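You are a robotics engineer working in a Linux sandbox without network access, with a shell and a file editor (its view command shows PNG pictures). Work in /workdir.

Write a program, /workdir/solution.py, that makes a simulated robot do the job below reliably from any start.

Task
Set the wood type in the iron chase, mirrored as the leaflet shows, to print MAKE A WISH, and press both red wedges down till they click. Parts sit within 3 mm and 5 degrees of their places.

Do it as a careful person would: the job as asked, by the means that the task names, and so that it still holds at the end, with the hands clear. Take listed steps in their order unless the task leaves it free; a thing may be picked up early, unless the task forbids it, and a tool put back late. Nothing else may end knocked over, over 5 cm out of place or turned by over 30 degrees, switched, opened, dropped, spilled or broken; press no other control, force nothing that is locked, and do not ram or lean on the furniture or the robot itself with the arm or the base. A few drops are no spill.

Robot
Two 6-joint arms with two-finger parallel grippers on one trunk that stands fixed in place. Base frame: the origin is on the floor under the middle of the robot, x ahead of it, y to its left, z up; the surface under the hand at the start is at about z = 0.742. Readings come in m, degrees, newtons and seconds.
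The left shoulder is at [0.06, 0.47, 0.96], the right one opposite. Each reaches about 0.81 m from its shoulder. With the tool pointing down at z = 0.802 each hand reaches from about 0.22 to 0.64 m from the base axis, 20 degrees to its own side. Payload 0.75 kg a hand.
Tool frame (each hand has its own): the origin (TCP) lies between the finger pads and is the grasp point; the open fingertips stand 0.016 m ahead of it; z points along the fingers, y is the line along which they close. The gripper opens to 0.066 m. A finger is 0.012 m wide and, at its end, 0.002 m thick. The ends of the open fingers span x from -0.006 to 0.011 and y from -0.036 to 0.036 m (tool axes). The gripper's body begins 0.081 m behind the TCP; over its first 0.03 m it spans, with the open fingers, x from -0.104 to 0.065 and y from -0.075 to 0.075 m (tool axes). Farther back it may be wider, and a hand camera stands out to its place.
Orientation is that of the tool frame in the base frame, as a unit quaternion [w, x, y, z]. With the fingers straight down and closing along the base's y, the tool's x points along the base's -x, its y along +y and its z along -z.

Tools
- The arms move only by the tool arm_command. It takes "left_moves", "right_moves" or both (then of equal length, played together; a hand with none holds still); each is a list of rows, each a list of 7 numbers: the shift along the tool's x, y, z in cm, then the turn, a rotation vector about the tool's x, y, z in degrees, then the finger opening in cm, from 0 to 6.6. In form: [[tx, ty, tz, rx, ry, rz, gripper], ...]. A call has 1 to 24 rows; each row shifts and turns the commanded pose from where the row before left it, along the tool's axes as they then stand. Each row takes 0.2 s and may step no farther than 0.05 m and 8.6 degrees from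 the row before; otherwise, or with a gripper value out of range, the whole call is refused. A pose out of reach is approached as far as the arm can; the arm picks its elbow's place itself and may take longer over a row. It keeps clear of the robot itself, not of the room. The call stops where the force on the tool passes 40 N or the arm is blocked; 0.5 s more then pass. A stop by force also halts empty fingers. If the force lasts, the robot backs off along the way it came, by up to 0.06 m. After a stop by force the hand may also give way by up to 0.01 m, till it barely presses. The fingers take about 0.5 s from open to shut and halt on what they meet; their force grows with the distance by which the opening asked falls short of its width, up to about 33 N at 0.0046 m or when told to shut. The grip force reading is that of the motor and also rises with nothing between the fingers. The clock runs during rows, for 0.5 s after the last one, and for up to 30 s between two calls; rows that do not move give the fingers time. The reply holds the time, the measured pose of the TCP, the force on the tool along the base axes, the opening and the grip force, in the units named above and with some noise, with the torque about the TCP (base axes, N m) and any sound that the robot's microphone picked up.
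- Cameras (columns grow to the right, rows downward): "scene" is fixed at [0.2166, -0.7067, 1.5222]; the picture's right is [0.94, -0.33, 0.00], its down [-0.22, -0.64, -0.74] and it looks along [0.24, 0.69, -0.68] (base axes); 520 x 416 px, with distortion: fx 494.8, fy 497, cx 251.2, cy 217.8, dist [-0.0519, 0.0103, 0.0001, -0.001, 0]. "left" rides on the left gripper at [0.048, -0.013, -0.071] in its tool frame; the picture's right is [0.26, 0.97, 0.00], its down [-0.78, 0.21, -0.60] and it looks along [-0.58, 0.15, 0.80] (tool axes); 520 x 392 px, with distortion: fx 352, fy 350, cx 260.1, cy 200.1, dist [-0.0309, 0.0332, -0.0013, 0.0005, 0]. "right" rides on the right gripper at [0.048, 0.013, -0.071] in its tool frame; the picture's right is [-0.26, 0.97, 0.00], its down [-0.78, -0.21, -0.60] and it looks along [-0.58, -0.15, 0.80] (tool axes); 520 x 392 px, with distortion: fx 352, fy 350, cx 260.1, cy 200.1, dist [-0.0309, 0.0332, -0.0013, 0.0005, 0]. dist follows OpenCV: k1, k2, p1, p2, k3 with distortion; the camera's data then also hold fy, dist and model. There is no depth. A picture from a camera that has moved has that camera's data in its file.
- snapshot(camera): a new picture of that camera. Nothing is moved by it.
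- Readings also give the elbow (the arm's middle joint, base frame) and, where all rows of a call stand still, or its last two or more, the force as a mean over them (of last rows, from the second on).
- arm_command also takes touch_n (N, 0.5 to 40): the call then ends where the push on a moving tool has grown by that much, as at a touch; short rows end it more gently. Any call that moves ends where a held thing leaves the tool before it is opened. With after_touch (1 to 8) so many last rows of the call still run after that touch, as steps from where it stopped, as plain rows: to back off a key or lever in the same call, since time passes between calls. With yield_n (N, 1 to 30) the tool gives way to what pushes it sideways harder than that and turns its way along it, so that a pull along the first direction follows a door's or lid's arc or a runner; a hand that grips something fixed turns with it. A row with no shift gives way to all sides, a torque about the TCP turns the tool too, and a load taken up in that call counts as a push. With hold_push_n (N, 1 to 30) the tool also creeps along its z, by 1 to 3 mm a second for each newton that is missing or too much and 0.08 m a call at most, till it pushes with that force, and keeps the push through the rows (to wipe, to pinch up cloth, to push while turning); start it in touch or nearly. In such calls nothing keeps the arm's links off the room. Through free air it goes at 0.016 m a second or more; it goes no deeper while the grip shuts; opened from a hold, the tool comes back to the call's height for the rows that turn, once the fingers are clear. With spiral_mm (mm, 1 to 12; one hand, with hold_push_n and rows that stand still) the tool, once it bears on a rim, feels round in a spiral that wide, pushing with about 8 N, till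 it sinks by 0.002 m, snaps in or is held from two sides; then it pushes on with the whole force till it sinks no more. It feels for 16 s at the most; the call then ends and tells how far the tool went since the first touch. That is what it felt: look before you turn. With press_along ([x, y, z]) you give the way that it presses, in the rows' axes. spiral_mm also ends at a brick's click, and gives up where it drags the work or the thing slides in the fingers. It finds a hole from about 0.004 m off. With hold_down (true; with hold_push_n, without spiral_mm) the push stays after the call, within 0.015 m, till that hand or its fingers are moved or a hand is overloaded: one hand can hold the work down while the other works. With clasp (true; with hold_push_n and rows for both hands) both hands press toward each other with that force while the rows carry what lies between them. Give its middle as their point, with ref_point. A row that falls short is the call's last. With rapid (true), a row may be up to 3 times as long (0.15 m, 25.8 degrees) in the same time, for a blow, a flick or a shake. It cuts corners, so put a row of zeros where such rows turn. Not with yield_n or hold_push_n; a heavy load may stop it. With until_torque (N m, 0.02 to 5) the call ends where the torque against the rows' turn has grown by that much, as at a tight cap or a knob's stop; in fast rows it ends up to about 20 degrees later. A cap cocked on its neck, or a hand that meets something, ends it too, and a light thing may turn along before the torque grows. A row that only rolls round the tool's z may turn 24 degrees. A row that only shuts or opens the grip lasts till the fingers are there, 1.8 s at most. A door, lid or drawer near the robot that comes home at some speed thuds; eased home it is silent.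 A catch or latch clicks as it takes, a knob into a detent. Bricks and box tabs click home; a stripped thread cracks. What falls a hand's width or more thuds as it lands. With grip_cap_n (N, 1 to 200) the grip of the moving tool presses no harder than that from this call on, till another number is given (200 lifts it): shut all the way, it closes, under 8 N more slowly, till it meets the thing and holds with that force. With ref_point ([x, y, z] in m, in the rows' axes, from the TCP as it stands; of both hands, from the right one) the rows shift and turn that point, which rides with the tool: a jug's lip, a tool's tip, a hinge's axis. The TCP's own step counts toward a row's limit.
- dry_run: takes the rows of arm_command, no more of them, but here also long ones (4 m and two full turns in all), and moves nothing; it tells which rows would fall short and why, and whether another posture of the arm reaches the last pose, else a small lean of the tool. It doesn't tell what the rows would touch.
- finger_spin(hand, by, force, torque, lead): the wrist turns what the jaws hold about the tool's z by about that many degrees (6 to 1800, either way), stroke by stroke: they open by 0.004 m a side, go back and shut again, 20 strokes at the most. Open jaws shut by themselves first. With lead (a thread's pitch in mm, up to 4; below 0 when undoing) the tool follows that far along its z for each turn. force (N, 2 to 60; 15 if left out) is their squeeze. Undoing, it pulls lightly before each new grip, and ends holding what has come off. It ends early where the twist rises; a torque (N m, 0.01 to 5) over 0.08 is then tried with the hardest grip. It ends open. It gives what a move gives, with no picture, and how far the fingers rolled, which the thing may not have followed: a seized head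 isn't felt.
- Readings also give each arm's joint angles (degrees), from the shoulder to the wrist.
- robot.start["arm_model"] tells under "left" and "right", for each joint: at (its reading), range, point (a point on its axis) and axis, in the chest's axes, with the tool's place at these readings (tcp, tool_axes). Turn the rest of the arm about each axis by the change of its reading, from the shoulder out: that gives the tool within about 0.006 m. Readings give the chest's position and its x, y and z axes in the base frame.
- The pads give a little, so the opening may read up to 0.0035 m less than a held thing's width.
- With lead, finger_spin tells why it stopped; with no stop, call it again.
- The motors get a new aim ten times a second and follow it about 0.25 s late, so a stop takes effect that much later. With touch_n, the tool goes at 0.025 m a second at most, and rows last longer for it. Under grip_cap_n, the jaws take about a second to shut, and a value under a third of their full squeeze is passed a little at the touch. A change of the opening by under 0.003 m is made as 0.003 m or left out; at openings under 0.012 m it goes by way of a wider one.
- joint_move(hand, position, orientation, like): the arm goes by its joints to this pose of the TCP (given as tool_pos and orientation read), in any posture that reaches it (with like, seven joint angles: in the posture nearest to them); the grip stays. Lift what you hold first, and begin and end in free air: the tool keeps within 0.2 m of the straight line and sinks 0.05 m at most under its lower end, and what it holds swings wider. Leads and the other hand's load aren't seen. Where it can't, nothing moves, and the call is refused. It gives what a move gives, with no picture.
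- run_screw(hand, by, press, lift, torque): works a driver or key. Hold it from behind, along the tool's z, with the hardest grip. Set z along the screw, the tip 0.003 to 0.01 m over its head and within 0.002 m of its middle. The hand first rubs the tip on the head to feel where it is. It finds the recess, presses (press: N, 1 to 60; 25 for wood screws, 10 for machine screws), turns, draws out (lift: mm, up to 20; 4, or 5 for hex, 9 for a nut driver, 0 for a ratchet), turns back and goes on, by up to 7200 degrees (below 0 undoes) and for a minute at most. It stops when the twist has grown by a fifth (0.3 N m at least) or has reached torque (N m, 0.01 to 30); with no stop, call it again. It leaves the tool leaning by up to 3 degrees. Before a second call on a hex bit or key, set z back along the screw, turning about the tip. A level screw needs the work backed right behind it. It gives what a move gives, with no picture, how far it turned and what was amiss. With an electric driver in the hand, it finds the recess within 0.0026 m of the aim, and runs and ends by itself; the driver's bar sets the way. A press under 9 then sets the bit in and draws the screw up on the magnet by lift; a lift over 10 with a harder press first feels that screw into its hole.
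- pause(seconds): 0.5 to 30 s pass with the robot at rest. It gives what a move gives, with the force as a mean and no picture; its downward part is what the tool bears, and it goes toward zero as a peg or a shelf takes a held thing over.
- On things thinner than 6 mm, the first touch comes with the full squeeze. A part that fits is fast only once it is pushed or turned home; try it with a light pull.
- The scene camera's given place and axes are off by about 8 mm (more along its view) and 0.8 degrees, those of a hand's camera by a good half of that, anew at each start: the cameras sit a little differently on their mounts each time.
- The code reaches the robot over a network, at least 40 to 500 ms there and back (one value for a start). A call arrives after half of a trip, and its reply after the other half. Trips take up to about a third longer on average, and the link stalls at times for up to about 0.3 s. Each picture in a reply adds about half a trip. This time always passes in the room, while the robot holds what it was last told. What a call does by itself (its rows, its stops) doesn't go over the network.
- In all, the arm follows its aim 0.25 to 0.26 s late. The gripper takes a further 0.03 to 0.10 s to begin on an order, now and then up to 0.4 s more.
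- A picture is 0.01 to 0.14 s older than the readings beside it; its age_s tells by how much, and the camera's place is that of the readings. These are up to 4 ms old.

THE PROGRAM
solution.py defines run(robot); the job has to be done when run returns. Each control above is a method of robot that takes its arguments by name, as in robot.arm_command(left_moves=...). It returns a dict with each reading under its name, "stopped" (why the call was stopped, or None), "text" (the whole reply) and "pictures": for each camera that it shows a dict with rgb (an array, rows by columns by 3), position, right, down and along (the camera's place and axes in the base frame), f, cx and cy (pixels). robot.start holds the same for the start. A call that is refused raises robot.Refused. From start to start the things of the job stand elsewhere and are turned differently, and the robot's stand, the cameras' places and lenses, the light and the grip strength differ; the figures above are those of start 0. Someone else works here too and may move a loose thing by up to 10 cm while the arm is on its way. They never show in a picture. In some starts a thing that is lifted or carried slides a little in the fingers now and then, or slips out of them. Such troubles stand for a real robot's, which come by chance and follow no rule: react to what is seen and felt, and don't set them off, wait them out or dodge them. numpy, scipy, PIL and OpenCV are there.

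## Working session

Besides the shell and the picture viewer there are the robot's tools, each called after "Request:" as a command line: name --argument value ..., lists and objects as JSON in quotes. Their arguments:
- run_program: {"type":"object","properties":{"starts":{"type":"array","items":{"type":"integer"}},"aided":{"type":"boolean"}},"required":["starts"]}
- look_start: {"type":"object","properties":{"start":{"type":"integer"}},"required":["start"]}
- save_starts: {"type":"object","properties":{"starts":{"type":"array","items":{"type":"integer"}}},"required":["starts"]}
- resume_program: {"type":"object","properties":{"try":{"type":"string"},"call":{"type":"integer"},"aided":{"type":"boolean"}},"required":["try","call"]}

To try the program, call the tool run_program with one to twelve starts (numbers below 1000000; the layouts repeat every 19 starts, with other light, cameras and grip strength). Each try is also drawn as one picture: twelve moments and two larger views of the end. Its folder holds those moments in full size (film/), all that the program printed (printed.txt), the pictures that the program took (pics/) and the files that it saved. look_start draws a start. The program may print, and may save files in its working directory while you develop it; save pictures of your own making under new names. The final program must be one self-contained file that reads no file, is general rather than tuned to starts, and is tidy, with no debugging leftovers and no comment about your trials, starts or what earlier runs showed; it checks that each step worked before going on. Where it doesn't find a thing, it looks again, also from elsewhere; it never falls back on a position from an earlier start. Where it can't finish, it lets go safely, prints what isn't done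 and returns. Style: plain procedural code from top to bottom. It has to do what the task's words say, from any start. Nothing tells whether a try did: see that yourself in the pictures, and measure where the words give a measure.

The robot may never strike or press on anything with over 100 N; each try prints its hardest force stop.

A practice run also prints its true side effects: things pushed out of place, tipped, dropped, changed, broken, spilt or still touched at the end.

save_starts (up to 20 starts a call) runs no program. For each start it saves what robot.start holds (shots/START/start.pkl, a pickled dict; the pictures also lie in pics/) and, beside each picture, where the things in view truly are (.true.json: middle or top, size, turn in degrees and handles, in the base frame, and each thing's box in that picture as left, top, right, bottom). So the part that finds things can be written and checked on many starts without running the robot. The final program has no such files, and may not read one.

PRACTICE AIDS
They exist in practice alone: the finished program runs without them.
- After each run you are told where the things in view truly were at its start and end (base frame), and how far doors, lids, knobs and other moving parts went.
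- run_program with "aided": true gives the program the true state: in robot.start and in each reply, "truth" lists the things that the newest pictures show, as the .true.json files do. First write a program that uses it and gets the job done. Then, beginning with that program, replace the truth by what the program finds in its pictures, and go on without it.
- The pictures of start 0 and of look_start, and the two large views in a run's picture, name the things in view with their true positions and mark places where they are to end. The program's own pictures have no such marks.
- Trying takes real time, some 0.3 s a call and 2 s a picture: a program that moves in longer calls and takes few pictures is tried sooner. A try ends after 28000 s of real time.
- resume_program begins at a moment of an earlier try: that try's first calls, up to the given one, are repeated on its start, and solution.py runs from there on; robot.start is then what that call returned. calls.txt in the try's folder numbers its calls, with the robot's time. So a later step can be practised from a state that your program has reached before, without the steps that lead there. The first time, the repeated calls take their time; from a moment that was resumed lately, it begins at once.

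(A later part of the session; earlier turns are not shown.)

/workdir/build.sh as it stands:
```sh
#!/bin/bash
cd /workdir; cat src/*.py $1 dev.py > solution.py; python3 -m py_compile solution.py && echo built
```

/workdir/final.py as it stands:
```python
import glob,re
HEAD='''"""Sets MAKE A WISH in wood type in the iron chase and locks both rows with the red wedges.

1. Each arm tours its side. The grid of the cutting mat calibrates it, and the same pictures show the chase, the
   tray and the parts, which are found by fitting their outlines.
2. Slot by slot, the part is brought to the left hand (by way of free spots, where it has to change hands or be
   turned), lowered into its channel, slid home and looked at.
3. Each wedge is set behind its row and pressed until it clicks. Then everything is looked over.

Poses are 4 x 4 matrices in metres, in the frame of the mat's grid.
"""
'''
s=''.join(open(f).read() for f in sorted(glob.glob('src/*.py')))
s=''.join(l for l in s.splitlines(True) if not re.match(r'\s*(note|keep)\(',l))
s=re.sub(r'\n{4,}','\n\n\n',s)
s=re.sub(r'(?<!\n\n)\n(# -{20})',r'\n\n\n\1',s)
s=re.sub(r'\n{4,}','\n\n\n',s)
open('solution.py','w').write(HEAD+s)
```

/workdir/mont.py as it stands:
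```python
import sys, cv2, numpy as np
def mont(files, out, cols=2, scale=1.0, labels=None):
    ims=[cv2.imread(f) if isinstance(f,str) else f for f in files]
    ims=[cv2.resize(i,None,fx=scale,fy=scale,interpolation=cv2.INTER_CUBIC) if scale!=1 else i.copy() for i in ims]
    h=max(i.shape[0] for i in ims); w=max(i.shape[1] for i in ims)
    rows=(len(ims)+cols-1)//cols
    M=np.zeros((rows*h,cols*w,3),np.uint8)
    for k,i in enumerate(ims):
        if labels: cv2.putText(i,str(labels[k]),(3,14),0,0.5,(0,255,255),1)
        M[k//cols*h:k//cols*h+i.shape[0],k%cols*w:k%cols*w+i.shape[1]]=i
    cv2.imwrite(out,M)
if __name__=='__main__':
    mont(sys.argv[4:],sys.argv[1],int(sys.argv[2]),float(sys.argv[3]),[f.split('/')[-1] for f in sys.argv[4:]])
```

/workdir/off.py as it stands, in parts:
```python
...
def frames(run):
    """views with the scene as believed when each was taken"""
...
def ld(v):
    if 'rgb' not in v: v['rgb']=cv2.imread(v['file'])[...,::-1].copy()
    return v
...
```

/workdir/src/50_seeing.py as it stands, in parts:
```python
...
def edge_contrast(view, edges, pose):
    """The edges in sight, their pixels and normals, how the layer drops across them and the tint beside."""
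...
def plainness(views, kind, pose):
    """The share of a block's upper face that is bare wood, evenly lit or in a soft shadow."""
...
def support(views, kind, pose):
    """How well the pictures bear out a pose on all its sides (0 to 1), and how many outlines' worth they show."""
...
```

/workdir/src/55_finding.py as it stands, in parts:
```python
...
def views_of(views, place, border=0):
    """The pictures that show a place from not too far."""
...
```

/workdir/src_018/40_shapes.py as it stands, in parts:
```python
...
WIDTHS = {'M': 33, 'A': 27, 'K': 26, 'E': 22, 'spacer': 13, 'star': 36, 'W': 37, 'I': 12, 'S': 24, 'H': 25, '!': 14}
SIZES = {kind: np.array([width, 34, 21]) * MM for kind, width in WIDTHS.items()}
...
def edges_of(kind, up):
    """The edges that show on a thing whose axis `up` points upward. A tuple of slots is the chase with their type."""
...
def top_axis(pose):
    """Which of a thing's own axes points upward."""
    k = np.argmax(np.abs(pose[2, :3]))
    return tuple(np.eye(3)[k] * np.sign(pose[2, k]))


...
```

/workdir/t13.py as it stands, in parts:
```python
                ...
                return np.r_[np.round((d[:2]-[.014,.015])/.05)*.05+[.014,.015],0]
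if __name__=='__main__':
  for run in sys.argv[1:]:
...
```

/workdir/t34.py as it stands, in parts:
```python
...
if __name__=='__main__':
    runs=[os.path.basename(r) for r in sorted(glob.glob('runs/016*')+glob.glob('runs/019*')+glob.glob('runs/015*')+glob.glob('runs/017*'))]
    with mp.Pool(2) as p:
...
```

View /workdir/v/a.png

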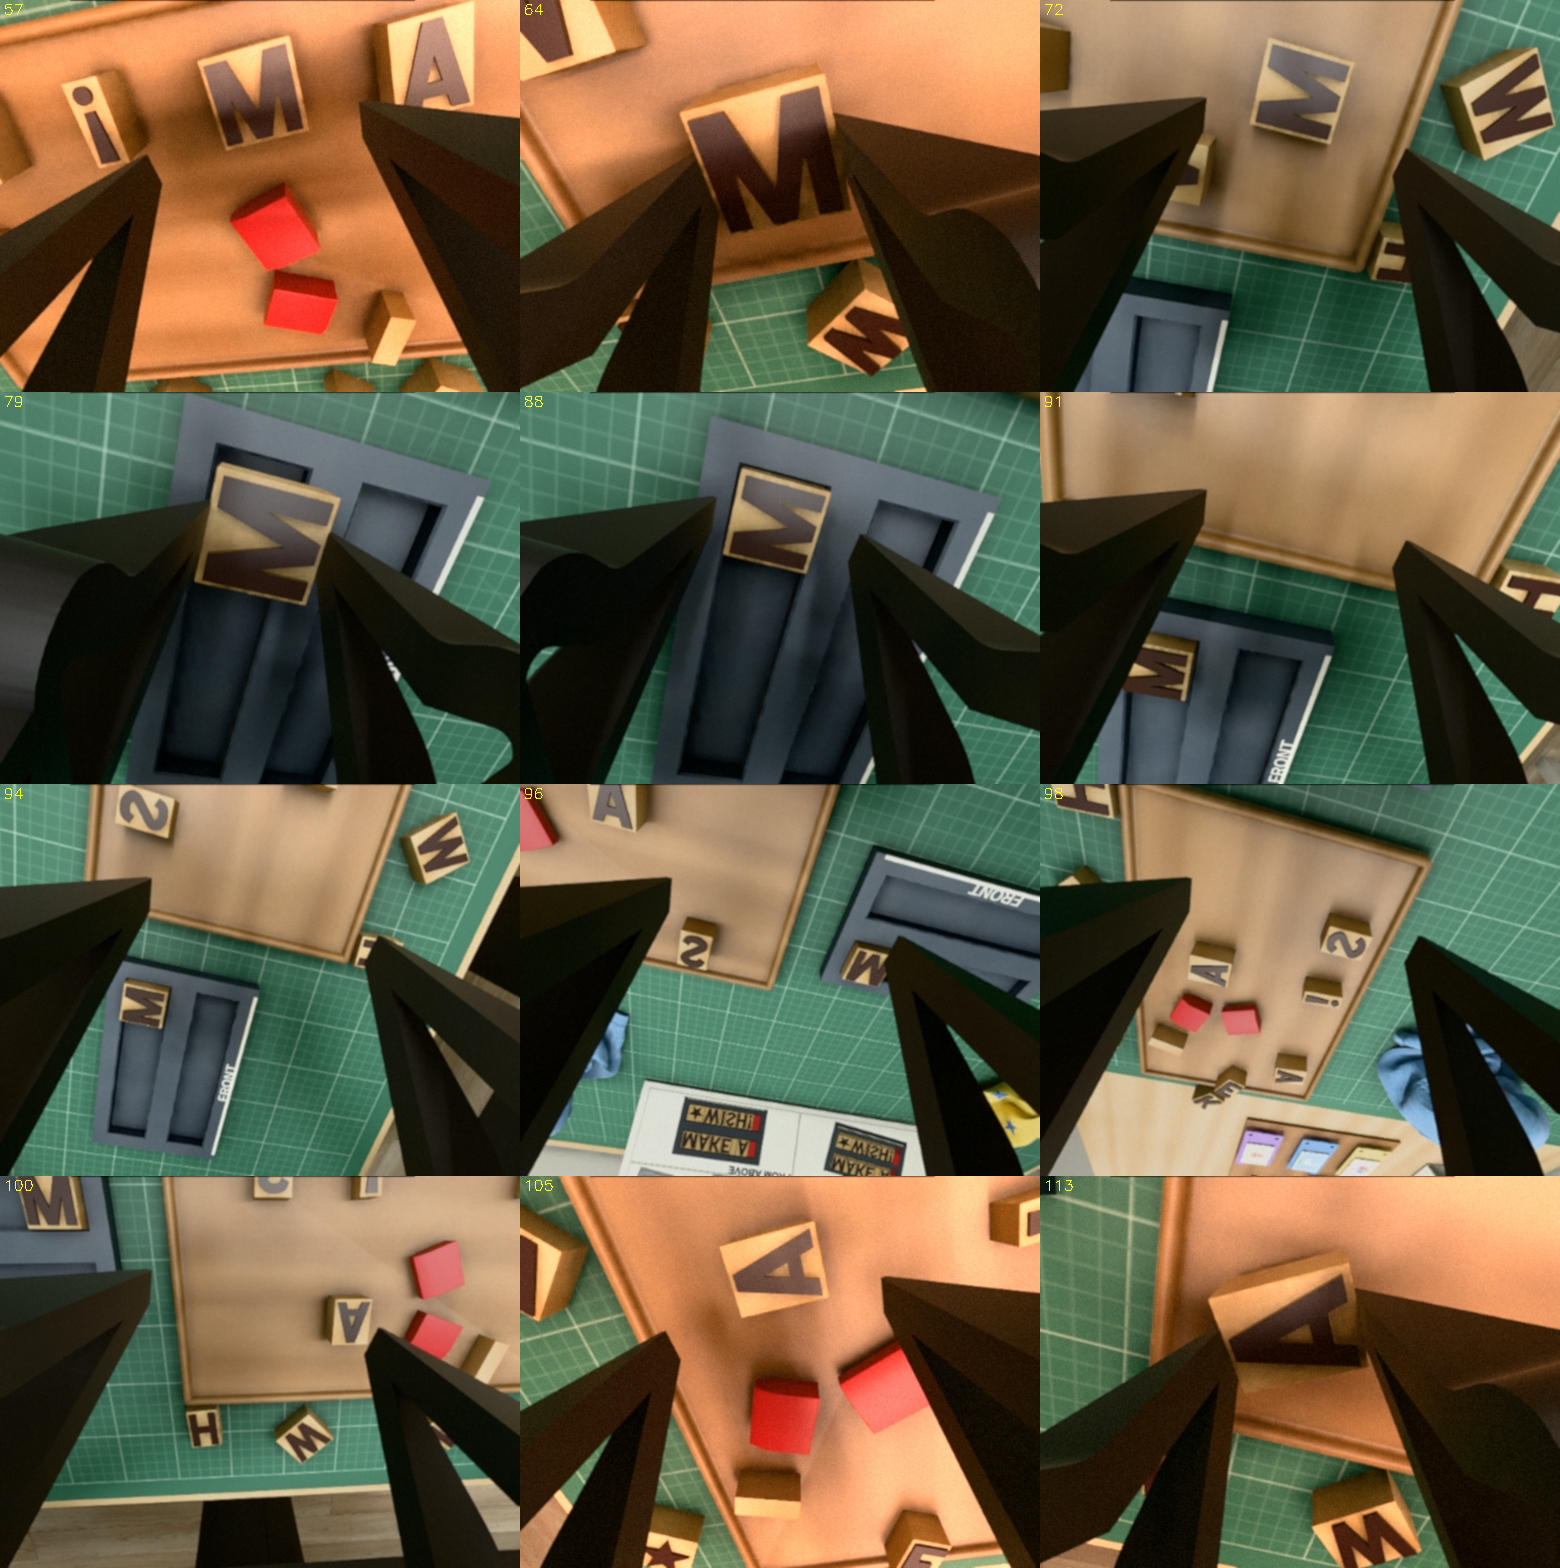

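```bash
cd /workdir && python3 - <<'EOF'
import glob,os,cv2
from mont import mont
d='runs/021_start124'
fs=sorted([f for f in glob.glob(d+'/pics/*.png') if not os.path.basename(f).startswith('000')],key=lambda f:int(os.path.basename(f).split('_')[0]))
ns=[int(l.split()[0]) for l in open(d+'/calls.txt') if 'snapshot' in l]
sel=[(n,f) for n,f in zip(ns,fs) if n in(176,184,191,197,203,259,262,269,405,414,416,419,425,431,434,441)]
mont([cv2.resize(cv2.imread(f),None,fx=.75,fy=.75,interpolation=cv2.INTER_AREA) for n,f in sel],'v/a.png',4,labels=[n for n,f in sel])
EOF
```

```text
(no output)
```

View /workdir/v/a.png

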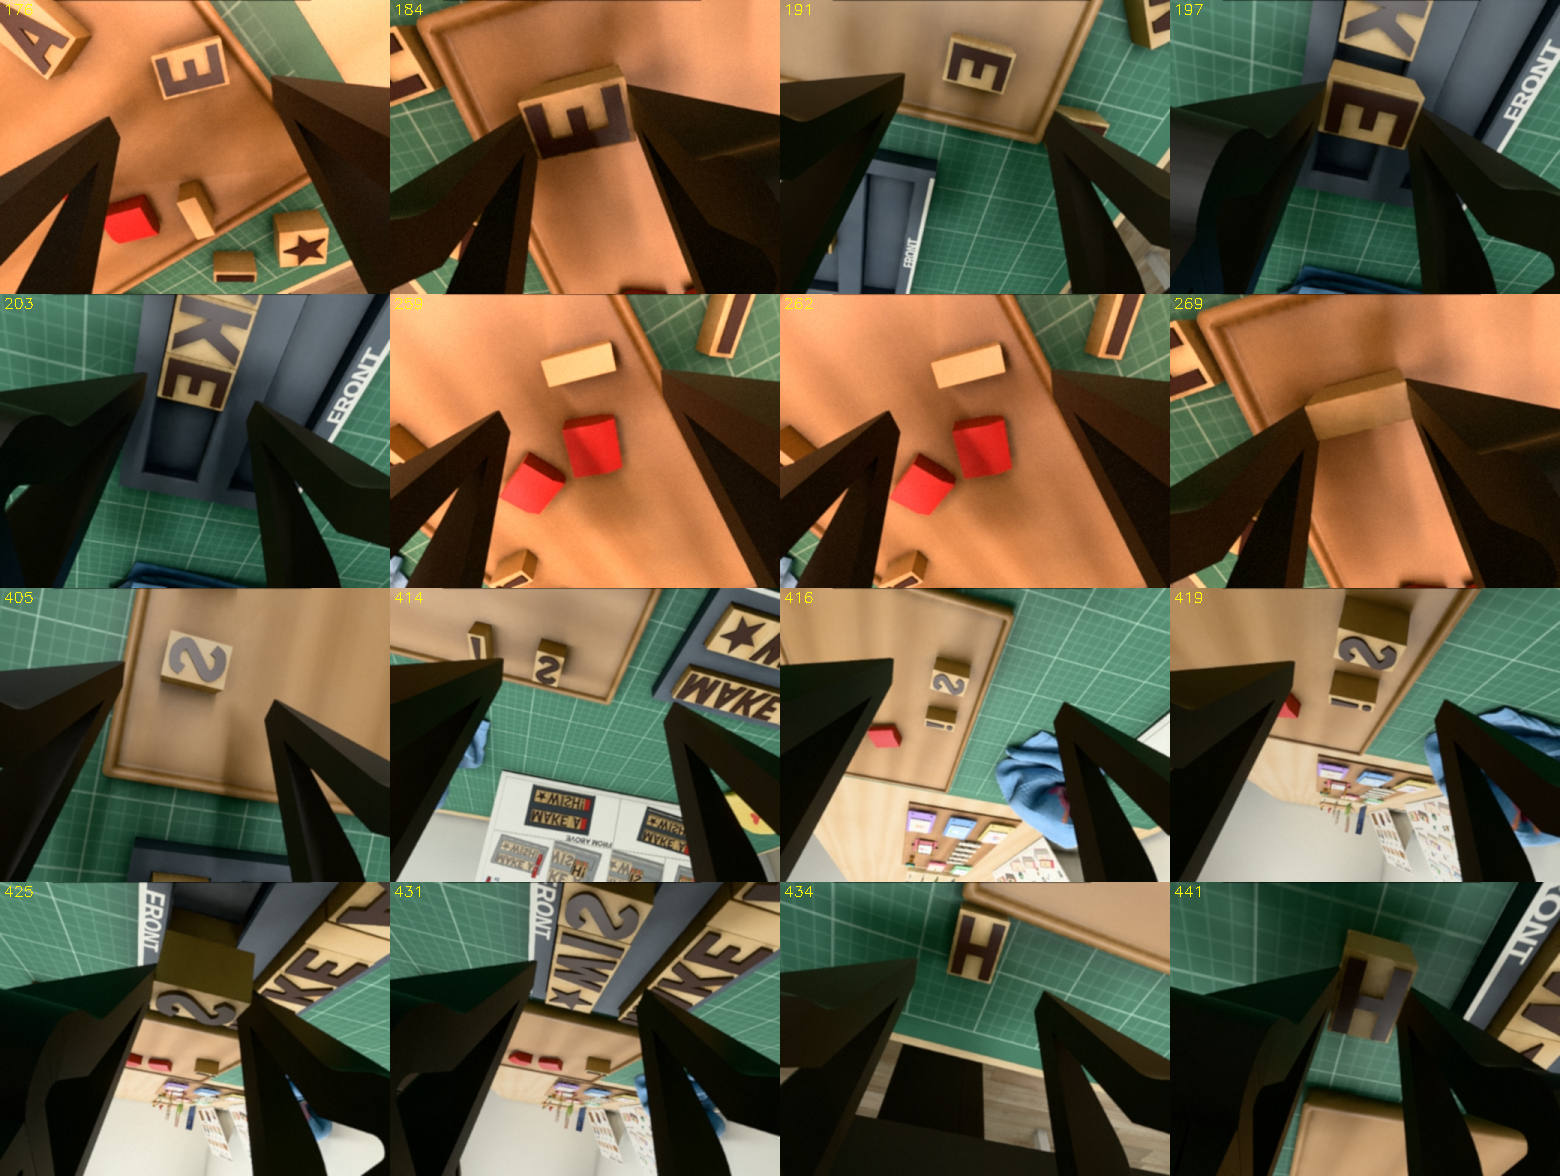

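```bash
cd /workdir && for r in runs/01[5-79]_* runs/02[02]_*; do echo -n "$(basename $r | sed s/_start/:/) "; grep -m1 "\[('" $r/log.txt | grep -o "'spacer', [0-9.]*" | cut -d' ' -f2 | tr '\n' ' '; grep "again spacer" $r/log.txt | awk '$5>=0.6{printf "%s ", $4}'; echo; done; grep -n "again spacer" runs/022_start124/log.txt
```

```text
015:12 0.82 0.86 0.79 0.81 
015:13 0.74 0.85 0.84 0.79 0.82 
015:30 0.8 0.75 0.83 0.81 0.81 0.74 0.73 0.36 0.74 0.78 0.83 
015:7 0.75 0.8 0.82 0.82 0.84 
015:8 0.77 0.78 
015:9 0.82 0.77 0.84 
016:100 0.78 0.78 
016:101 0.7 0.71 0.79 0.84 
016:102 0.73 0.82 0.75 0.81 
016:103 0.76 0.73 
016:104 0.8 0.82 
016:105 0.75 0.82 0.79 
016:106 0.79 0.83 0.79 
016:107 0.81 0.83 0.8 0.83 
016:108 0.72 0.82 0.83 0.82 0.8 
016:109 0.74 0.79 
016:110 0.82 0.83 0.83 
016:111 0.74 0.78 
017:107 0.81 0.85 0.83 
017:109 0.73 0.8 
017:110 0.78 0.83 0.83 
017:17 0.78 0.82 
019:116 0.79 0.81 0.59 0.81 
019:118 0.73 0.78 0.8 
020:105 0.72 0.83 0.8 
020:116 0.8 0.81 
020:118 0.72 0.8 0.74 
020:3 0.67 0.81 0.78 
022:124 0.76 0.79 
114:[200]     again spacer 0.76 1.0 [-1.4  0.1 -0.6]
122:[214]     again spacer 0.79 1.0 [-0.2 -0.   0.1]
```

```bash
cd /workdir && cat > t37.py <<'EOF'
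from t13 import *
import multiprocessing as mp
def one(run):
    A=frames(run);out={'left':[],'right':[]};pl={'left':[],'right':[]};low=[]
    for v in A:
        sc=v['scene']
        if 'tray' not in sc: continue
        if sc['arms'][v['side']]['load']: continue
        for p in sc['loose']:
            if p['kind'] in WIDTHS and views_of([ld(v)],p['pose'][:3,3],30):
                s,c=support([v],p['kind'],p['pose'])
                if c<0.6: continue
                if s>0.4:
                    t=edge_contrast(v,edges_of(p['kind'],top_axis(p['pose'])),p['pose']);k=t[0][:,2]<SIZES[p['kind']][2]/2+1e-4
                    out[v['side']].append(np.nanmedian(t[4]))
                if p['kind']=='spacer': pl[v['side']].append((v['n'],round(float(s),2),round(float(plainness([v],'spacer',p['pose'])),2)))
        v.pop('rgb',0);v.pop('layers',0)
    return run,{k:np.percentile(x,[2,50,98]).round(2).tolist() for k,x in out.items() if x},[x for k in pl for x in pl[k] if x[1]<0.5]
if __name__=='__main__':
    runs=[os.path.basename(r) for r in sorted(glob.glob('runs/022*')+glob.glob('runs/020*')+glob.glob('runs/016*'))]
    with mp.Pool(2) as p:
        for o in p.imap(one,runs): print(*o)
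EOF
OMP_NUM_THREADS=1 python3 t37.py
```

```text
016_start100 {'left': [-0.1, -0.07, -0.06], 'right': [-0.09, -0.08, -0.07]} []
016_start101 {'left': [-0.1, -0.07, -0.05], 'right': [-0.07, -0.06, -0.05]} []
016_start102 {'left': [-0.06, -0.05, -0.02], 'right': [-0.08, -0.07, -0.06]} []
016_start103 {'left': [-0.1, -0.08, -0.06], 'right': [-0.06, -0.05, -0.05]} [(146, 0.49, 1.0)]
016_start104 {'left': [-0.08, -0.06, -0.03], 'right': [-0.08, -0.05, -0.04]} []
016_start105 {'left': [-0.09, -0.07, -0.06], 'right': [-0.08, -0.06, -0.05]} [(201, 0.35, 1.0), (187, 0.38, 1.0)]
016_start106 {'left': [-0.08, -0.06, -0.05], 'right': [-0.08, -0.06, -0.05]} []
016_start107 {'left': [-0.06, -0.04, -0.02], 'right': [-0.07, -0.04, -0.04]} [(177, 0.43, 1.0)]
016_start108 {'left': [-0.1, -0.06, -0.05], 'right': [-0.07, -0.07, -0.06]} []
016_start109 {'left': [-0.09, -0.08, -0.06], 'right': [-0.07, -0.05, -0.04]} []
016_start110 {'left': [-0.08, -0.07, -0.06], 'right': [-0.07, -0.05, -0.03]} [(203, 0.32, 1.0)]
016_start111 {'left': [-0.13, -0.07, -0.05], 'right': [-0.08, -0.06, -0.06]} []
020_start105 {'left': [-0.09, -0.08, -0.06], 'right': [-0.07, -0.06, -0.05]} [(204, 0.3, 1.0), (57, 0.32, 1.0), (190, 0.45, 1.0)]
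020_start116 {'left': [-0.05, -0.04, -0.03], 'right': [-0.07, -0.06, -0.05]} []
020_start118 {'left': [-0.13, -0.04, -0.03], 'right': [-0.04, -0.04, -0.03]} [(163, 0.49, 1.0)]
020_start3 {'left': [-0.06, -0.05, -0.04], 'right': [-0.05, -0.03, -0.02]} []
022_start124 {'left': [-0.09, -0.07, -0.05], 'right': [-0.04, 0.03, 0.07]} [(200, 0.34, 1.0)]
```

```bash
cd /workdir && python3 final.py && cmp solution.py final_021.py && cmp solution.py runs/021_start124/solution.py && echo same
```

```text
same
```

Request:
run_program --starts '[136,137,138,139,140,141,142,5003,77777,250001,612345,999998]'

```text
start 136: the program ran to its end; ended at 1214 s after 585 calls; force stops 0; side effects: none; picture: runs/023_start136/film.png
truly, at the start (base frame, m): letter m block middle [0.519, -0.196, 0.764], turned -85.0 degrees; letter a block middle [0.454, -0.041, 0.764], turned 91.0 degrees; letter k block middle [0.372, -0.356, 0.754], turned 49.0 degrees; letter e block middle [0.447, -0.357, 0.754], turned 48.0 degrees; blank spacer block middle [0.478, -0.089, 0.763], turned 10.0 degrees; letter a block middle [0.519, -0.258, 0.764], turned -85.0 degrees; star block middle [0.319, -0.156, 0.754], turned 128.0 degrees; letter w block middle [0.416, -0.091, 0.764], turned -66.0 degrees; letter i block middle [0.401, -0.238, 0.764], turned -144.0 degrees; letter s block middle [0.519, -0.072, 0.764], turned -91.0 degrees; letter h block middle [0.315, -0.029, 0.754], turned 140.0 degrees; exclamation mark block middle [0.519, -0.134, 0.764], turned 92.0 degrees; red wedge middle [0.323, -0.265, 0.75], turned -173.0 degrees; red wedge middle [0.405, -0.293, 0.76], turned 163.0 degrees; purple album page middle [0.524, -0.505, 0.756], turned -90.0 degrees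; blue album page middle [0.612, -0.505, 0.756], turned -90.0 degrees
truly, at the end (base frame, m): letter m block middle [0.503, 0.069, 0.758], turned -90.0 degrees; letter a block middle [0.503, 0.099, 0.758], turned -90.0 degrees; letter k block middle [0.503, 0.125, 0.758], turned -90.0 degrees; letter e block middle [0.503, 0.149, 0.758], turned -90.0 degrees; blank spacer block middle [0.503, 0.167, 0.757], turned 90.0 degrees; letter a block middle [0.503, 0.187, 0.758], turned -90.0 degrees; star block middle [0.446, 0.07, 0.758], turned -90.0 degrees; letter w block middle [0.446, 0.107, 0.758], turned -90.0 degrees; letter i block middle [0.446, 0.131, 0.758], turned 90.0 degrees; letter s block middle [0.446, 0.149, 0.758], turned -90.0 degrees; letter h block middle [0.446, 0.174, 0.758], turned 90.0 degrees; exclamation mark block middle [0.446, 0.194, 0.758], turned -90.0 degrees; red wedge middle [0.503, 0.209, 0.761], turned 90.0 degrees; purple album page middle [0.524, -0.505, 0.756], turned -90.0 degrees; type tray middle [0.454, -0.165, 0.75], turned -90.0 degrees; iron chase middle [0.474, 0.135, 0.75], turned -90.0 degrees

start 137: the program ran to its end; ended at 1010 s after 513 calls; force stops 0; side effects: none; picture: runs/023_start137/film.png
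truly, at the start (base frame, m): letter m block middle [0.551, -0.029, 0.764], turned -174.0 degrees; letter a block middle [0.504, 0.109, 0.764], turned 91.0 degrees; letter k block middle [0.346, -0.08, 0.754], turned -67.0 degrees; letter e block middle [0.421, 0.061, 0.764], turned 171.0 degrees; blank spacer block middle [0.478, -0.161, 0.763], turned -78.0 degrees; letter a block middle [0.569, -0.108, 0.764], turned -85.0 degrees; star block middle [0.35, 0.013, 0.754], turned -134.0 degrees; letter w block middle [0.354, -0.154, 0.754], turned -83.0 degrees; letter i block middle [0.456, -0.093, 0.764], turned 18.0 degrees; letter s block middle [0.569, 0.078, 0.764], turned -91.0 degrees; letter h block middle [0.439, 0.109, 0.764], turned -90.0 degrees; exclamation mark block middle [0.569, 0.016, 0.764], turned 92.0 degrees; red wedge middle [0.469, -0.024, 0.76], turned -177.0 degrees; red wedge middle [0.533, -0.197, 0.75], turned 89.0 degrees; iron chase middle [0.524, 0.285, 0.75], turned -90.0 degrees; type tray middle [0.504, -0.015, 0.75], turned -90.0 degrees
truly, at the end (base frame, m): letter m block middle [0.553, 0.219, 0.758], turned -90.0 degrees; letter a block middle [0.553, 0.249, 0.758], turned -90.0 degrees; letter k block middle [0.553, 0.275, 0.758], turned -90.0 degrees; letter e block middle [0.553, 0.299, 0.758], turned -90.0 degrees; blank spacer block middle [0.553, 0.317, 0.757], turned -90.0 degrees; letter a block middle [0.552, 0.338, 0.758], turned -90.0 degrees; star block middle [0.496, 0.22, 0.758], turned -90.0 degrees; letter w block middle [0.496, 0.257, 0.758], turned -90.0 degrees; letter i block middle [0.496, 0.281, 0.758], turned 90.0 degrees; letter s block middle [0.495, 0.299, 0.758], turned -90.0 degrees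; letter h block middle [0.495, 0.324, 0.758], turned -90.0 degrees; exclamation mark block middle [0.495, 0.344, 0.758], turned -89.0 degrees; red wedge middle [0.552, 0.36, 0.761], turned 90.0 degrees; red wedge middle [0.495, 0.359, 0.761], turned 90.0 degrees; folded blue t-shirt middle [0.469, 0.57, 0.773], turned -89.0 degrees; folded blue t-shirt middle [0.479, 0.574, 0.752], turned -91.0 degrees

start 138: the program ran to its end; ended at 1388 s after 702 calls; force stops 0; side effects: none; picture: runs/023_start138/film.png
truly, at the start (base frame, m): letter m block middle [0.569, -0.146, 0.764], turned -85.0 degrees; letter a block middle [0.504, 0.009, 0.764], turned 91.0 degrees; letter k block middle [0.488, -0.105, 0.764], turned -127.0 degrees; letter e block middle [0.36, -0.246, 0.754], turned -83.0 degrees; blank spacer block middle [0.359, -0.084, 0.753], turned -20.0 degrees; letter a block middle [0.569, -0.208, 0.764], turned -85.0 degrees; star block middle [0.498, -0.312, 0.754], turned -14.0 degrees; letter w block middle [0.374, -0.146, 0.754], turned 131.0 degrees; letter i block middle [0.43, -0.053, 0.764], turned 72.0 degrees; letter s block middle [0.569, -0.022, 0.764], turned -91.0 degrees; letter h block middle [0.374, 0.015, 0.754], turned 27.0 degrees; exclamation mark block middle [0.569, -0.084, 0.764], turned 92.0 degrees; red wedge middle [0.451, -0.162, 0.76], turned 85.0 degrees; red wedge middle [0.515, -0.19, 0.76], turned -58.0 degrees; iron chase middle [0.524, 0.185, 0.75], turned -90.0 degrees; type tray middle [0.504, -0.115, 0.75], turned -90.0 degrees
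truly, at the end (base frame, m): letter m block middle [0.553, 0.119, 0.758], turned -90.0 degrees; letter a block middle [0.553, 0.237, 0.758], turned -90.0 degrees; letter k block middle [0.553, 0.175, 0.758], turned -90.0 degrees; letter e block middle [0.553, 0.199, 0.758], turned -90.0 degrees; blank spacer block middle [0.553, 0.217, 0.757], turned -90.0 degrees; letter a block middle [0.553, 0.149, 0.758], turned -90.0 degrees; star block middle [0.496, 0.12, 0.758], turned -90.0 degrees; letter w block middle [0.496, 0.157, 0.758], turned -90.0 degrees; letter i block middle [0.495, 0.181, 0.758], turned 90.0 degrees; letter s block middle [0.496, 0.199, 0.758], turned -90.0 degrees; letter h block middle [0.496, 0.224, 0.758], turned -90.0 degrees; exclamation mark block middle [0.496, 0.243, 0.758], turned -90.0 degrees; red wedge middle [0.451, -0.162, 0.76], turned 85.0 degrees; red wedge middle [0.515, -0.19, 0.76], turned -58.0 degrees; folded blue t-shirt middle [0.469, 0.47, 0.773], turned -89.0 degrees; purple album page middle [0.574, -0.455, 0.756], turned -90.0 degrees
Not done: the part "wedge" could not be set; still to be set: wedge, wedge

start 139: the program ran to its end; ended at 1085 s after 552 calls; force stops 0; side effects: none; picture: runs/023_start139/film.png
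truly, at the start (base frame, m): letter m block middle [0.469, -0.096, 0.764], turned -85.0 degrees; letter a block middle [0.404, 0.059, 0.764], turned 91.0 degrees; letter k block middle [0.369, -0.259, 0.754], turned -68.0 degrees; letter e block middle [0.392, -0.064, 0.764], turned -15.0 degrees; blank spacer block middle [0.336, -0.159, 0.763], turned 168.0 degrees; letter a block middle [0.469, -0.158, 0.764], turned -85.0 degrees; star block middle [0.273, -0.086, 0.754], turned -153.0 degrees; letter w block middle [0.25, -0.166, 0.754], turned -155.0 degrees; letter i block middle [0.435, -0.259, 0.754], turned -26.0 degrees; letter s block middle [0.469, 0.028, 0.764], turned -91.0 degrees; letter h block middle [0.331, 0.05, 0.764], turned 169.0 degrees; exclamation mark block middle [0.469, -0.034, 0.764], turned 92.0 degrees; red wedge middle [0.327, -0.048, 0.76], turned 36.0 degrees; red wedge middle [0.316, -0.254, 0.75], turned -175.0 degrees; type tray middle [0.404, -0.065, 0.75], turned -90.0 degrees; iron chase middle [0.424, 0.235, 0.75], turned -90.0 degrees
truly, at the end (base frame, m): letter m block middle [0.453, 0.169, 0.758], turned -90.0 degrees; letter a block middle [0.453, 0.199, 0.758], turned -90.0 degrees; letter k block middle [0.453, 0.225, 0.758], turned -90.0 degrees; letter e block middle [0.452, 0.249, 0.758], turned -90.0 degrees; blank spacer block middle [0.453, 0.267, 0.757], turned 90.0 degrees; letter a block middle [0.453, 0.287, 0.758], turned -91.0 degrees; star block middle [0.396, 0.17, 0.758], turned -90.0 degrees; letter w block middle [0.395, 0.207, 0.758], turned -90.0 degrees; letter i block middle [0.396, 0.231, 0.758], turned -90.0 degrees; letter s block middle [0.396, 0.249, 0.758], turned -90.0 degrees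; letter h block middle [0.396, 0.274, 0.758], turned -90.0 degrees; exclamation mark block middle [0.396, 0.293, 0.758], turned -90.0 degrees; red wedge middle [0.453, 0.309, 0.761], turned 89.0 degrees; folded blue t-shirt middle [0.369, 0.52, 0.773], turned -89.0 degrees; folded blue t-shirt middle [0.379, 0.524, 0.752], turned -91.0 degrees; purple album page middle [0.474, -0.405, 0.756], turned -90.0 degrees

start 140: the program ran to its end; ended at 1001 s after 580 calls; force stops 0; side effects: none; picture: runs/023_start140/film.png
truly, at the start (base frame, m): letter m block middle [0.519, -0.146, 0.764], turned -85.0 degrees; letter a block middle [0.454, 0.009, 0.764], turned 91.0 degrees; letter k block middle [0.434, -0.218, 0.764], turned 144.0 degrees; letter e block middle [0.322, -0.056, 0.754], turned 68.0 degrees; blank spacer block middle [0.362, -0.166, 0.763], turned 1.0 degrees; letter a block middle [0.519, -0.208, 0.764], turned -85.0 degrees; star block middle [0.322, -0.139, 0.754], turned -180.0 degrees; letter w block middle [0.446, -0.083, 0.764], turned 9.0 degrees; letter i block middle [0.468, -0.313, 0.754], turned -48.0 degrees; letter s block middle [0.519, -0.022, 0.764], turned -91.0 degrees; letter h block middle [0.375, 0.095, 0.754], turned 107.0 degrees; exclamation mark block middle [0.519, -0.084, 0.764], turned 92.0 degrees; red wedge middle [0.397, -0.161, 0.76], turned 176.0 degrees; red wedge middle [0.317, -0.228, 0.75], turned -156.0 degrees; type tray middle [0.454, -0.115, 0.75], turned -90.0 degrees; purple album page middle [0.524, -0.455, 0.756], turned -90.0 degrees
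truly, at the end (base frame, m): letter m block middle [0.503, 0.119, 0.758], turned -90.0 degrees; letter a block middle [0.503, 0.149, 0.758], turned -90.0 degrees; letter k block middle [0.503, 0.175, 0.758], turned -90.0 degrees; letter e block middle [0.503, 0.199, 0.758], turned -90.0 degrees; blank spacer block middle [0.503, 0.217, 0.757], turned -90.0 degrees; letter a block middle [0.503, 0.237, 0.758], turned -90.0 degrees; star block middle [0.446, 0.12, 0.758], turned -90.0 degrees; letter w block middle [0.446, 0.157, 0.758], turned -90.0 degrees; letter i block middle [0.446, 0.181, 0.758], turned 90.0 degrees; letter s block middle [0.446, 0.199, 0.758], turned -90.0 degrees; letter h block middle [0.446, 0.224, 0.758], turned -90.0 degrees; exclamation mark block middle [0.446, 0.243, 0.758], turned -90.0 degrees; red wedge middle [0.503, 0.259, 0.761], turned -90.0 degrees; folded blue t-shirt middle [0.419, 0.47, 0.773], turned -89.0 degrees; purple album page middle [0.524, -0.455, 0.756], turned -90.0 degrees; iron chase middle [0.474, 0.185, 0.75], turned -90.0 degrees

start 141: the program ran to its end; ended at 958 s after 514 calls; force stops 0; side effects: none; picture: runs/023_start141/film.png
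truly, at the start (base frame, m): letter m block middle [0.519, -0.046, 0.764], turned -85.0 degrees; letter a block middle [0.454, 0.109, 0.764], turned 91.0 degrees; letter k block middle [0.318, -0.04, 0.754], turned 55.0 degrees; letter e block middle [0.389, 0.047, 0.764], turned 93.0 degrees; blank spacer block middle [0.397, -0.084, 0.763], turned -15.0 degrees; letter a block middle [0.519, -0.108, 0.764], turned -85.0 degrees; star block middle [0.471, -0.212, 0.754], turned -160.0 degrees; letter w block middle [0.316, 0.027, 0.754], turned -143.0 degrees; letter i block middle [0.447, 0.051, 0.764], turned 107.0 degrees; letter s block middle [0.519, 0.078, 0.764], turned -91.0 degrees; letter h block middle [0.376, 0.107, 0.764], turned 123.0 degrees; exclamation mark block middle [0.519, 0.016, 0.764], turned 92.0 degrees; red wedge middle [0.439, -0.088, 0.76], turned -136.0 degrees; red wedge middle [0.394, -0.148, 0.76], turned 160.0 degrees; type tray middle [0.454, -0.015, 0.75], turned -90.0 degrees; iron chase middle [0.474, 0.285, 0.75], turned -90.0 degrees
truly, at the end (base frame, m): letter m block middle [0.503, 0.219, 0.758], turned -90.0 degrees; letter a block middle [0.503, 0.249, 0.758], turned -90.0 degrees; letter k block middle [0.503, 0.275, 0.758], turned -90.0 degrees; letter e block middle [0.503, 0.299, 0.758], turned -90.0 degrees; blank spacer block middle [0.503, 0.317, 0.757], turned -90.0 degrees; letter a block middle [0.503, 0.337, 0.758], turned -90.0 degrees; star block middle [0.446, 0.22, 0.758], turned -90.0 degrees; letter w block middle [0.445, 0.257, 0.758], turned -90.0 degrees; letter i block middle [0.446, 0.281, 0.758], turned 90.0 degrees; letter s block middle [0.445, 0.299, 0.758], turned -90.0 degrees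; letter h block middle [0.446, 0.324, 0.758], turned -90.0 degrees; exclamation mark block middle [0.445, 0.343, 0.758], turned -90.0 degrees; red wedge middle [0.502, 0.359, 0.761], turned 91.0 degrees; red wedge middle [0.445, 0.359, 0.761], turned -89.0 degrees; iron chase middle [0.474, 0.285, 0.75], turned -90.0 degrees; purple album page middle [0.524, -0.355, 0.756], turned -90.0 degrees

start 142: the program ran to its end; ended at 922 s after 531 calls; force stops 0; side effects: none; picture: runs/023_start142/film.png
truly, at the start (base frame, m): letter m block middle [0.519, -0.096, 0.764], turned -85.0 degrees; letter a block middle [0.454, 0.059, 0.764], turned 91.0 degrees; letter k block middle [0.293, -0.147, 0.754], turned -169.0 degrees; letter e block middle [0.375, -0.041, 0.764], turned 71.0 degrees; blank spacer block middle [0.297, -0.037, 0.753], turned 56.0 degrees; letter a block middle [0.519, -0.158, 0.764], turned -85.0 degrees; star block middle [0.389, -0.127, 0.764], turned -86.0 degrees; letter w block middle [0.463, -0.051, 0.764], turned -82.0 degrees; letter i block middle [0.454, -0.127, 0.764], turned -95.0 degrees; letter s block middle [0.519, 0.028, 0.764], turned -91.0 degrees; letter h block middle [0.337, 0.112, 0.754], turned 128.0 degrees; exclamation mark block middle [0.519, -0.034, 0.764], turned 92.0 degrees; red wedge middle [0.463, -0.168, 0.76], turned 151.0 degrees; red wedge middle [0.401, -0.25, 0.75], turned -111.0 degrees; type tray middle [0.454, -0.065, 0.75], turned -90.0 degrees; iron chase middle [0.474, 0.235, 0.75], turned -90.0 degrees
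truly, at the end (base frame, m): letter m block middle [0.503, 0.169, 0.758], turned -90.0 degrees; letter a block middle [0.503, 0.199, 0.758], turned -90.0 degrees; letter k block middle [0.503, 0.225, 0.758], turned -90.0 degrees; letter e block middle [0.503, 0.249, 0.758], turned -90.0 degrees; blank spacer block middle [0.503, 0.267, 0.757], turned 90.0 degrees; letter a block middle [0.503, 0.287, 0.758], turned -90.0 degrees; star block middle [0.446, 0.17, 0.758], turned -90.0 degrees; letter w block middle [0.446, 0.207, 0.758], turned -90.0 degrees; letter i block middle [0.446, 0.231, 0.758], turned -90.0 degrees; letter s block middle [0.446, 0.249, 0.758], turned -90.0 degrees; letter h block middle [0.446, 0.274, 0.758], turned 90.0 degrees; exclamation mark block middle [0.446, 0.293, 0.758], turned -90.0 degrees; red wedge middle [0.502, 0.309, 0.761], turned -90.0 degrees; red wedge middle [0.445, 0.309, 0.761], turned -90.0 degrees; folded blue t-shirt middle [0.419, 0.52, 0.773], turned -89.0 degrees; purple album page middle [0.524, -0.405, 0.756], turned -90.0 degrees
Trying again, as the left hand does not get to its place

start 5003: the program ran to its end; ended at 1009 s after 590 calls; force stops 0; side effects: none; picture: runs/023_start5003/film.png
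truly, at the start (base frame, m): letter m block middle [0.469, -0.096, 0.764], turned -85.0 degrees; letter a block middle [0.404, 0.059, 0.764], turned 91.0 degrees; letter k block middle [0.369, -0.259, 0.754], turned -68.0 degrees; letter e block middle [0.392, -0.064, 0.764], turned -15.0 degrees; blank spacer block middle [0.336, -0.159, 0.763], turned 168.0 degrees; letter a block middle [0.469, -0.158, 0.764], turned -85.0 degrees; star block middle [0.273, -0.086, 0.754], turned -153.0 degrees; letter w block middle [0.25, -0.166, 0.754], turned -155.0 degrees; letter i block middle [0.435, -0.259, 0.754], turned -25.0 degrees; letter s block middle [0.469, 0.028, 0.764], turned -91.0 degrees; letter h block middle [0.331, 0.05, 0.764], turned 170.0 degrees; exclamation mark block middle [0.469, -0.034, 0.764], turned 92.0 degrees; red wedge middle [0.327, -0.048, 0.76], turned 36.0 degrees; red wedge middle [0.316, -0.254, 0.75], turned -175.0 degrees; iron chase middle [0.424, 0.235, 0.75], turned -90.0 degrees; type tray middle [0.404, -0.065, 0.75], turned -90.0 degrees
truly, at the end (base frame, m): letter m block middle [0.453, 0.169, 0.758], turned -90.0 degrees; letter a block middle [0.453, 0.199, 0.758], turned -90.0 degrees; letter k block middle [0.453, 0.225, 0.758], turned -90.0 degrees; letter e block middle [0.453, 0.249, 0.758], turned -90.0 degrees; blank spacer block middle [0.452, 0.267, 0.757], turned -90.0 degrees; letter a block middle [0.453, 0.287, 0.758], turned -90.0 degrees; star block middle [0.396, 0.17, 0.758], turned -90.0 degrees; letter w block middle [0.395, 0.207, 0.758], turned -90.0 degrees; letter i block middle [0.396, 0.231, 0.758], turned -90.0 degrees; letter s block middle [0.396, 0.249, 0.758], turned -90.0 degrees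; letter h block middle [0.395, 0.274, 0.758], turned -90.0 degrees; exclamation mark block middle [0.396, 0.293, 0.758], turned -90.0 degrees; red wedge middle [0.452, 0.309, 0.761], turned 91.0 degrees; red wedge middle [0.395, 0.309, 0.761], turned 90.0 degrees; folded blue t-shirt middle [0.369, 0.52, 0.773], turned -89.0 degrees; folded blue t-shirt middle [0.379, 0.525, 0.752], turned -91.0 degrees

start 77777: the program ran to its end; ended at 1015 s after 567 calls; force stops 0; side effects: none; picture: runs/023_start77777/film.png
truly, at the start (base frame, m): letter m block middle [0.519, -0.146, 0.764], turned -85.0 degrees; letter a block middle [0.454, 0.009, 0.764], turned 91.0 degrees; letter k block middle [0.434, -0.309, 0.754], turned 138.0 degrees; letter e block middle [0.457, -0.254, 0.764], turned 153.0 degrees; blank spacer block middle [0.384, -0.194, 0.763], turned -108.0 degrees; letter a block middle [0.519, -0.208, 0.764], turned -85.0 degrees; star block middle [0.306, -0.23, 0.754], turned -32.0 degrees; letter w block middle [0.315, -0.05, 0.754], turned 132.0 degrees; letter i block middle [0.312, -0.172, 0.754], turned 141.0 degrees; letter s block middle [0.519, -0.022, 0.764], turned -91.0 degrees; letter h block middle [0.33, 0.035, 0.754], turned -86.0 degrees; exclamation mark block middle [0.519, -0.084, 0.764], turned 92.0 degrees; red wedge middle [0.404, -0.148, 0.76], turned 159.0 degrees; red wedge middle [0.454, -0.143, 0.76], turned 111.0 degrees; purple album page middle [0.524, -0.455, 0.756], turned -90.0 degrees; iron chase middle [0.474, 0.185, 0.75], turned -90.0 degrees
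truly, at the end (base frame, m): letter m block middle [0.502, 0.119, 0.758], turned -90.0 degrees; letter a block middle [0.503, 0.149, 0.758], turned -90.0 degrees; letter k block middle [0.503, 0.175, 0.758], turned -90.0 degrees; letter e block middle [0.503, 0.199, 0.758], turned -90.0 degrees; blank spacer block middle [0.503, 0.217, 0.757], turned 90.0 degrees; letter a block middle [0.503, 0.237, 0.758], turned -90.0 degrees; star block middle [0.445, 0.12, 0.758], turned -90.0 degrees; letter w block middle [0.445, 0.157, 0.758], turned -90.0 degrees; letter i block middle [0.446, 0.181, 0.758], turned 90.0 degrees; letter s block middle [0.446, 0.199, 0.758], turned -90.0 degrees; letter h block middle [0.445, 0.224, 0.758], turned 90.0 degrees; exclamation mark block middle [0.446, 0.243, 0.758], turned -90.0 degrees; red wedge middle [0.446, 0.259, 0.761], turned -90.0 degrees; red wedge middle [0.503, 0.259, 0.761], turned 90.0 degrees; folded blue t-shirt middle [0.419, 0.47, 0.773], turned -89.0 degrees; folded blue t-shirt middle [0.429, 0.474, 0.752], turned -91.0 degrees

start 250001: the program ran to its end; ended at 959 s after 574 calls; force stops 0; side effects: none; picture: runs/023_start250001/film.png
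truly, at the start (base frame, m): letter m block middle [0.519, -0.196, 0.764], turned -85.0 degrees; letter a block middle [0.454, -0.041, 0.764], turned 91.0 degrees; letter k block middle [0.376, -0.17, 0.764], turned -86.0 degrees; letter e block middle [0.467, -0.241, 0.764], turned 136.0 degrees; blank spacer block middle [0.391, -0.078, 0.763], turned -84.0 degrees; letter a block middle [0.519, -0.258, 0.764], turned -85.0 degrees; star block middle [0.315, -0.091, 0.754], turned 36.0 degrees; letter w block middle [0.302, -0.159, 0.754], turned -42.0 degrees; letter i block middle [0.324, -0.244, 0.754], turned 173.0 degrees; letter s block middle [0.519, -0.072, 0.764], turned -91.0 degrees; letter h block middle [0.352, 0.043, 0.754], turned 159.0 degrees; exclamation mark block middle [0.519, -0.134, 0.764], turned 92.0 degrees; red wedge middle [0.295, -0.312, 0.75], turned 116.0 degrees; red wedge middle [0.376, -0.238, 0.76], turned 163.0 degrees; purple album page middle [0.524, -0.505, 0.756], turned -90.0 degrees; blue album page middle [0.612, -0.505, 0.756], turned -90.0 degrees
truly, at the end (base frame, m): letter m block middle [0.503, 0.069, 0.758], turned -90.0 degrees; letter a block middle [0.503, 0.099, 0.758], turned -90.0 degrees; letter k block middle [0.503, 0.125, 0.758], turned -90.0 degrees; letter e block middle [0.503, 0.149, 0.758], turned -90.0 degrees; blank spacer block middle [0.503, 0.167, 0.757], turned -90.0 degrees; letter a block middle [0.502, 0.187, 0.758], turned -90.0 degrees; star block middle [0.446, 0.07, 0.758], turned -90.0 degrees; letter w block middle [0.446, 0.107, 0.758], turned -90.0 degrees; letter i block middle [0.446, 0.131, 0.758], turned 90.0 degrees; letter s block middle [0.446, 0.149, 0.758], turned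 -90.0 degrees; letter h block middle [0.446, 0.174, 0.758], turned 90.0 degrees; exclamation mark block middle [0.445, 0.193, 0.758], turned -91.0 degrees; red wedge middle [0.503, 0.209, 0.761], turned 90.0 degrees; folded blue t-shirt middle [0.419, 0.42, 0.773], turned -89.0 degrees; purple album page middle [0.524, -0.505, 0.756], turned -90.0 degrees; type tray middle [0.454, -0.165, 0.75], turned -90.0 degrees

start 612345: the program ran to its end; ended at 987 s after 573 calls; force stops 0; side effects: none; picture: runs/023_start612345/film.png
truly, at the start (base frame, m): letter m block middle [0.569, -0.046, 0.764], turned -85.0 degrees; letter a block middle [0.504, 0.109, 0.764], turned 91.0 degrees; letter k block middle [0.361, -0.142, 0.754], turned 122.0 degrees; letter e block middle [0.515, -0.21, 0.754], turned -122.0 degrees; blank spacer block middle [0.371, 0.064, 0.753], turned -102.0 degrees; letter a block middle [0.569, -0.108, 0.764], turned -85.0 degrees; star block middle [0.439, -0.077, 0.764], turned -86.0 degrees; letter w block middle [0.352, -0.073, 0.754], turned 134.0 degrees; letter i block middle [0.503, -0.102, 0.764], turned -143.0 degrees; letter s block middle [0.569, 0.078, 0.764], turned -91.0 degrees; letter h block middle [0.45, 0.12, 0.764], turned -179.0 degrees; exclamation mark block middle [0.569, 0.016, 0.764], turned 92.0 degrees; red wedge middle [0.539, -0.154, 0.76], turned -85.0 degrees; red wedge middle [0.462, -0.205, 0.75], turned -73.0 degrees; type tray middle [0.504, -0.015, 0.75], turned -90.0 degrees; iron chase middle [0.524, 0.285, 0.75], turned -90.0 degrees
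truly, at the end (base frame, m): letter m block middle [0.553, 0.219, 0.758], turned -90.0 degrees; letter a block middle [0.553, 0.249, 0.758], turned -90.0 degrees; letter k block middle [0.553, 0.275, 0.758], turned -90.0 degrees; letter e block middle [0.553, 0.299, 0.758], turned -90.0 degrees; blank spacer block middle [0.553, 0.317, 0.757], turned 90.0 degrees; letter a block middle [0.552, 0.337, 0.758], turned -90.0 degrees; star block middle [0.496, 0.22, 0.758], turned -90.0 degrees; letter w block middle [0.496, 0.257, 0.758], turned -90.0 degrees; letter i block middle [0.495, 0.281, 0.758], turned 90.0 degrees; letter s block middle [0.496, 0.299, 0.758], turned -90.0 degrees; letter h block middle [0.496, 0.324, 0.758], turned 90.0 degrees; exclamation mark block middle [0.495, 0.343, 0.758], turned -90.0 degrees; red wedge middle [0.495, 0.359, 0.761], turned 90.0 degrees; red wedge middle [0.552, 0.359, 0.761], turned 90.0 degrees; folded blue t-shirt middle [0.469, 0.57, 0.773], turned -89.0 degrees; iron chase middle [0.524, 0.285, 0.75], turned -90.0 degrees

start 999998: the program ran to its end; ended at 936 s after 520 calls; force stops 0; side effects: none; picture: runs/023_start999998/film.png
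truly, at the start (base frame, m): letter m block middle [0.519, -0.096, 0.764], turned -85.0 degrees; letter a block middle [0.454, 0.059, 0.764], turned 91.0 degrees; letter k block middle [0.293, -0.147, 0.754], turned -169.0 degrees; letter e block middle [0.375, -0.041, 0.764], turned 71.0 degrees; blank spacer block middle [0.297, -0.037, 0.753], turned 56.0 degrees; letter a block middle [0.519, -0.158, 0.764], turned -85.0 degrees; star block middle [0.389, -0.127, 0.764], turned -86.0 degrees; letter w block middle [0.463, -0.051, 0.764], turned -82.0 degrees; letter i block middle [0.454, -0.127, 0.764], turned -95.0 degrees; letter s block middle [0.519, 0.028, 0.764], turned -91.0 degrees; letter h block middle [0.337, 0.112, 0.754], turned 128.0 degrees; exclamation mark block middle [0.519, -0.034, 0.764], turned 92.0 degrees; red wedge middle [0.463, -0.168, 0.76], turned 151.0 degrees; red wedge middle [0.401, -0.25, 0.75], turned -111.0 degrees; type tray middle [0.454, -0.065, 0.75], turned -90.0 degrees; iron chase middle [0.474, 0.235, 0.75], turned -90.0 degrees
truly, at the end (base frame, m): letter m block middle [0.503, 0.169, 0.758], turned -90.0 degrees; letter a block middle [0.503, 0.199, 0.758], turned -90.0 degrees; letter k block middle [0.503, 0.225, 0.758], turned -90.0 degrees; letter e block middle [0.503, 0.249, 0.758], turned -90.0 degrees; blank spacer block middle [0.503, 0.267, 0.757], turned 90.0 degrees; letter a block middle [0.503, 0.287, 0.758], turned -90.0 degrees; star block middle [0.446, 0.17, 0.758], turned -90.0 degrees; letter w block middle [0.446, 0.207, 0.758], turned -90.0 degrees; letter i block middle [0.446, 0.231, 0.758], turned -90.0 degrees; letter s block middle [0.446, 0.249, 0.758], turned -90.0 degrees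; letter h block middle [0.446, 0.274, 0.758], turned 90.0 degrees; exclamation mark block middle [0.445, 0.293, 0.758], turned -90.0 degrees; red wedge middle [0.502, 0.309, 0.761], turned -90.0 degrees; red wedge middle [0.445, 0.309, 0.761], turned -90.0 degrees; folded blue t-shirt middle [0.419, 0.52, 0.773], turned -89.0 degrees; purple album page middle [0.524, -0.405, 0.756], turned -90.0 degrees
```

```bash
cd /workdir && ./build.sh; python3 - <<'EOF'
import glob,os,cv2
from mont import mont
ims=[];L=[]
for s in (136,139,140,250001):
    fs=sorted(glob.glob(f'runs/023_start{s}/pics/*.png'),key=lambda f:int(os.path.basename(f).split('_')[0]))
    ims.append(cv2.imread(fs[-2]));L.append(s)
mont(ims,'v/a.png',2,labels=L)
EOF
grep -n snapshot runs/023_start138/calls.txt | awk '{printf "%s ", $1}' | sed 's/[0-9]*://g'
```

```text
built
6 8 10 12 14 16 18 20 22 24 26 30 32 34 36 38 40 42 44 46 48 50 52 54 57 65 73 81 87 92 100 108 118 124 128 136 144 152 158 162 170 177 184 190 195 203 209 212 220 227 233 240 244 252 260 268 274 278 286 293 300 306 309 316 321 327 332 341 349 356 365 369 376 382 387 397 405 411 415 421 425 427 429 434 437 441 443 447 452 455 458 463 466 469 474 477 480 485 488 491 496 499 502 507 510 513 518 521 524 529 532 535 540 543 546 551 554 557 562 565 568 573 576 579 584 587 590 595 598 601 606 609 612 617 620 623 628 631 634 639 642 645 650 653 656 661 664 667 672 675 678 683 686 689 694 697 700 
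```

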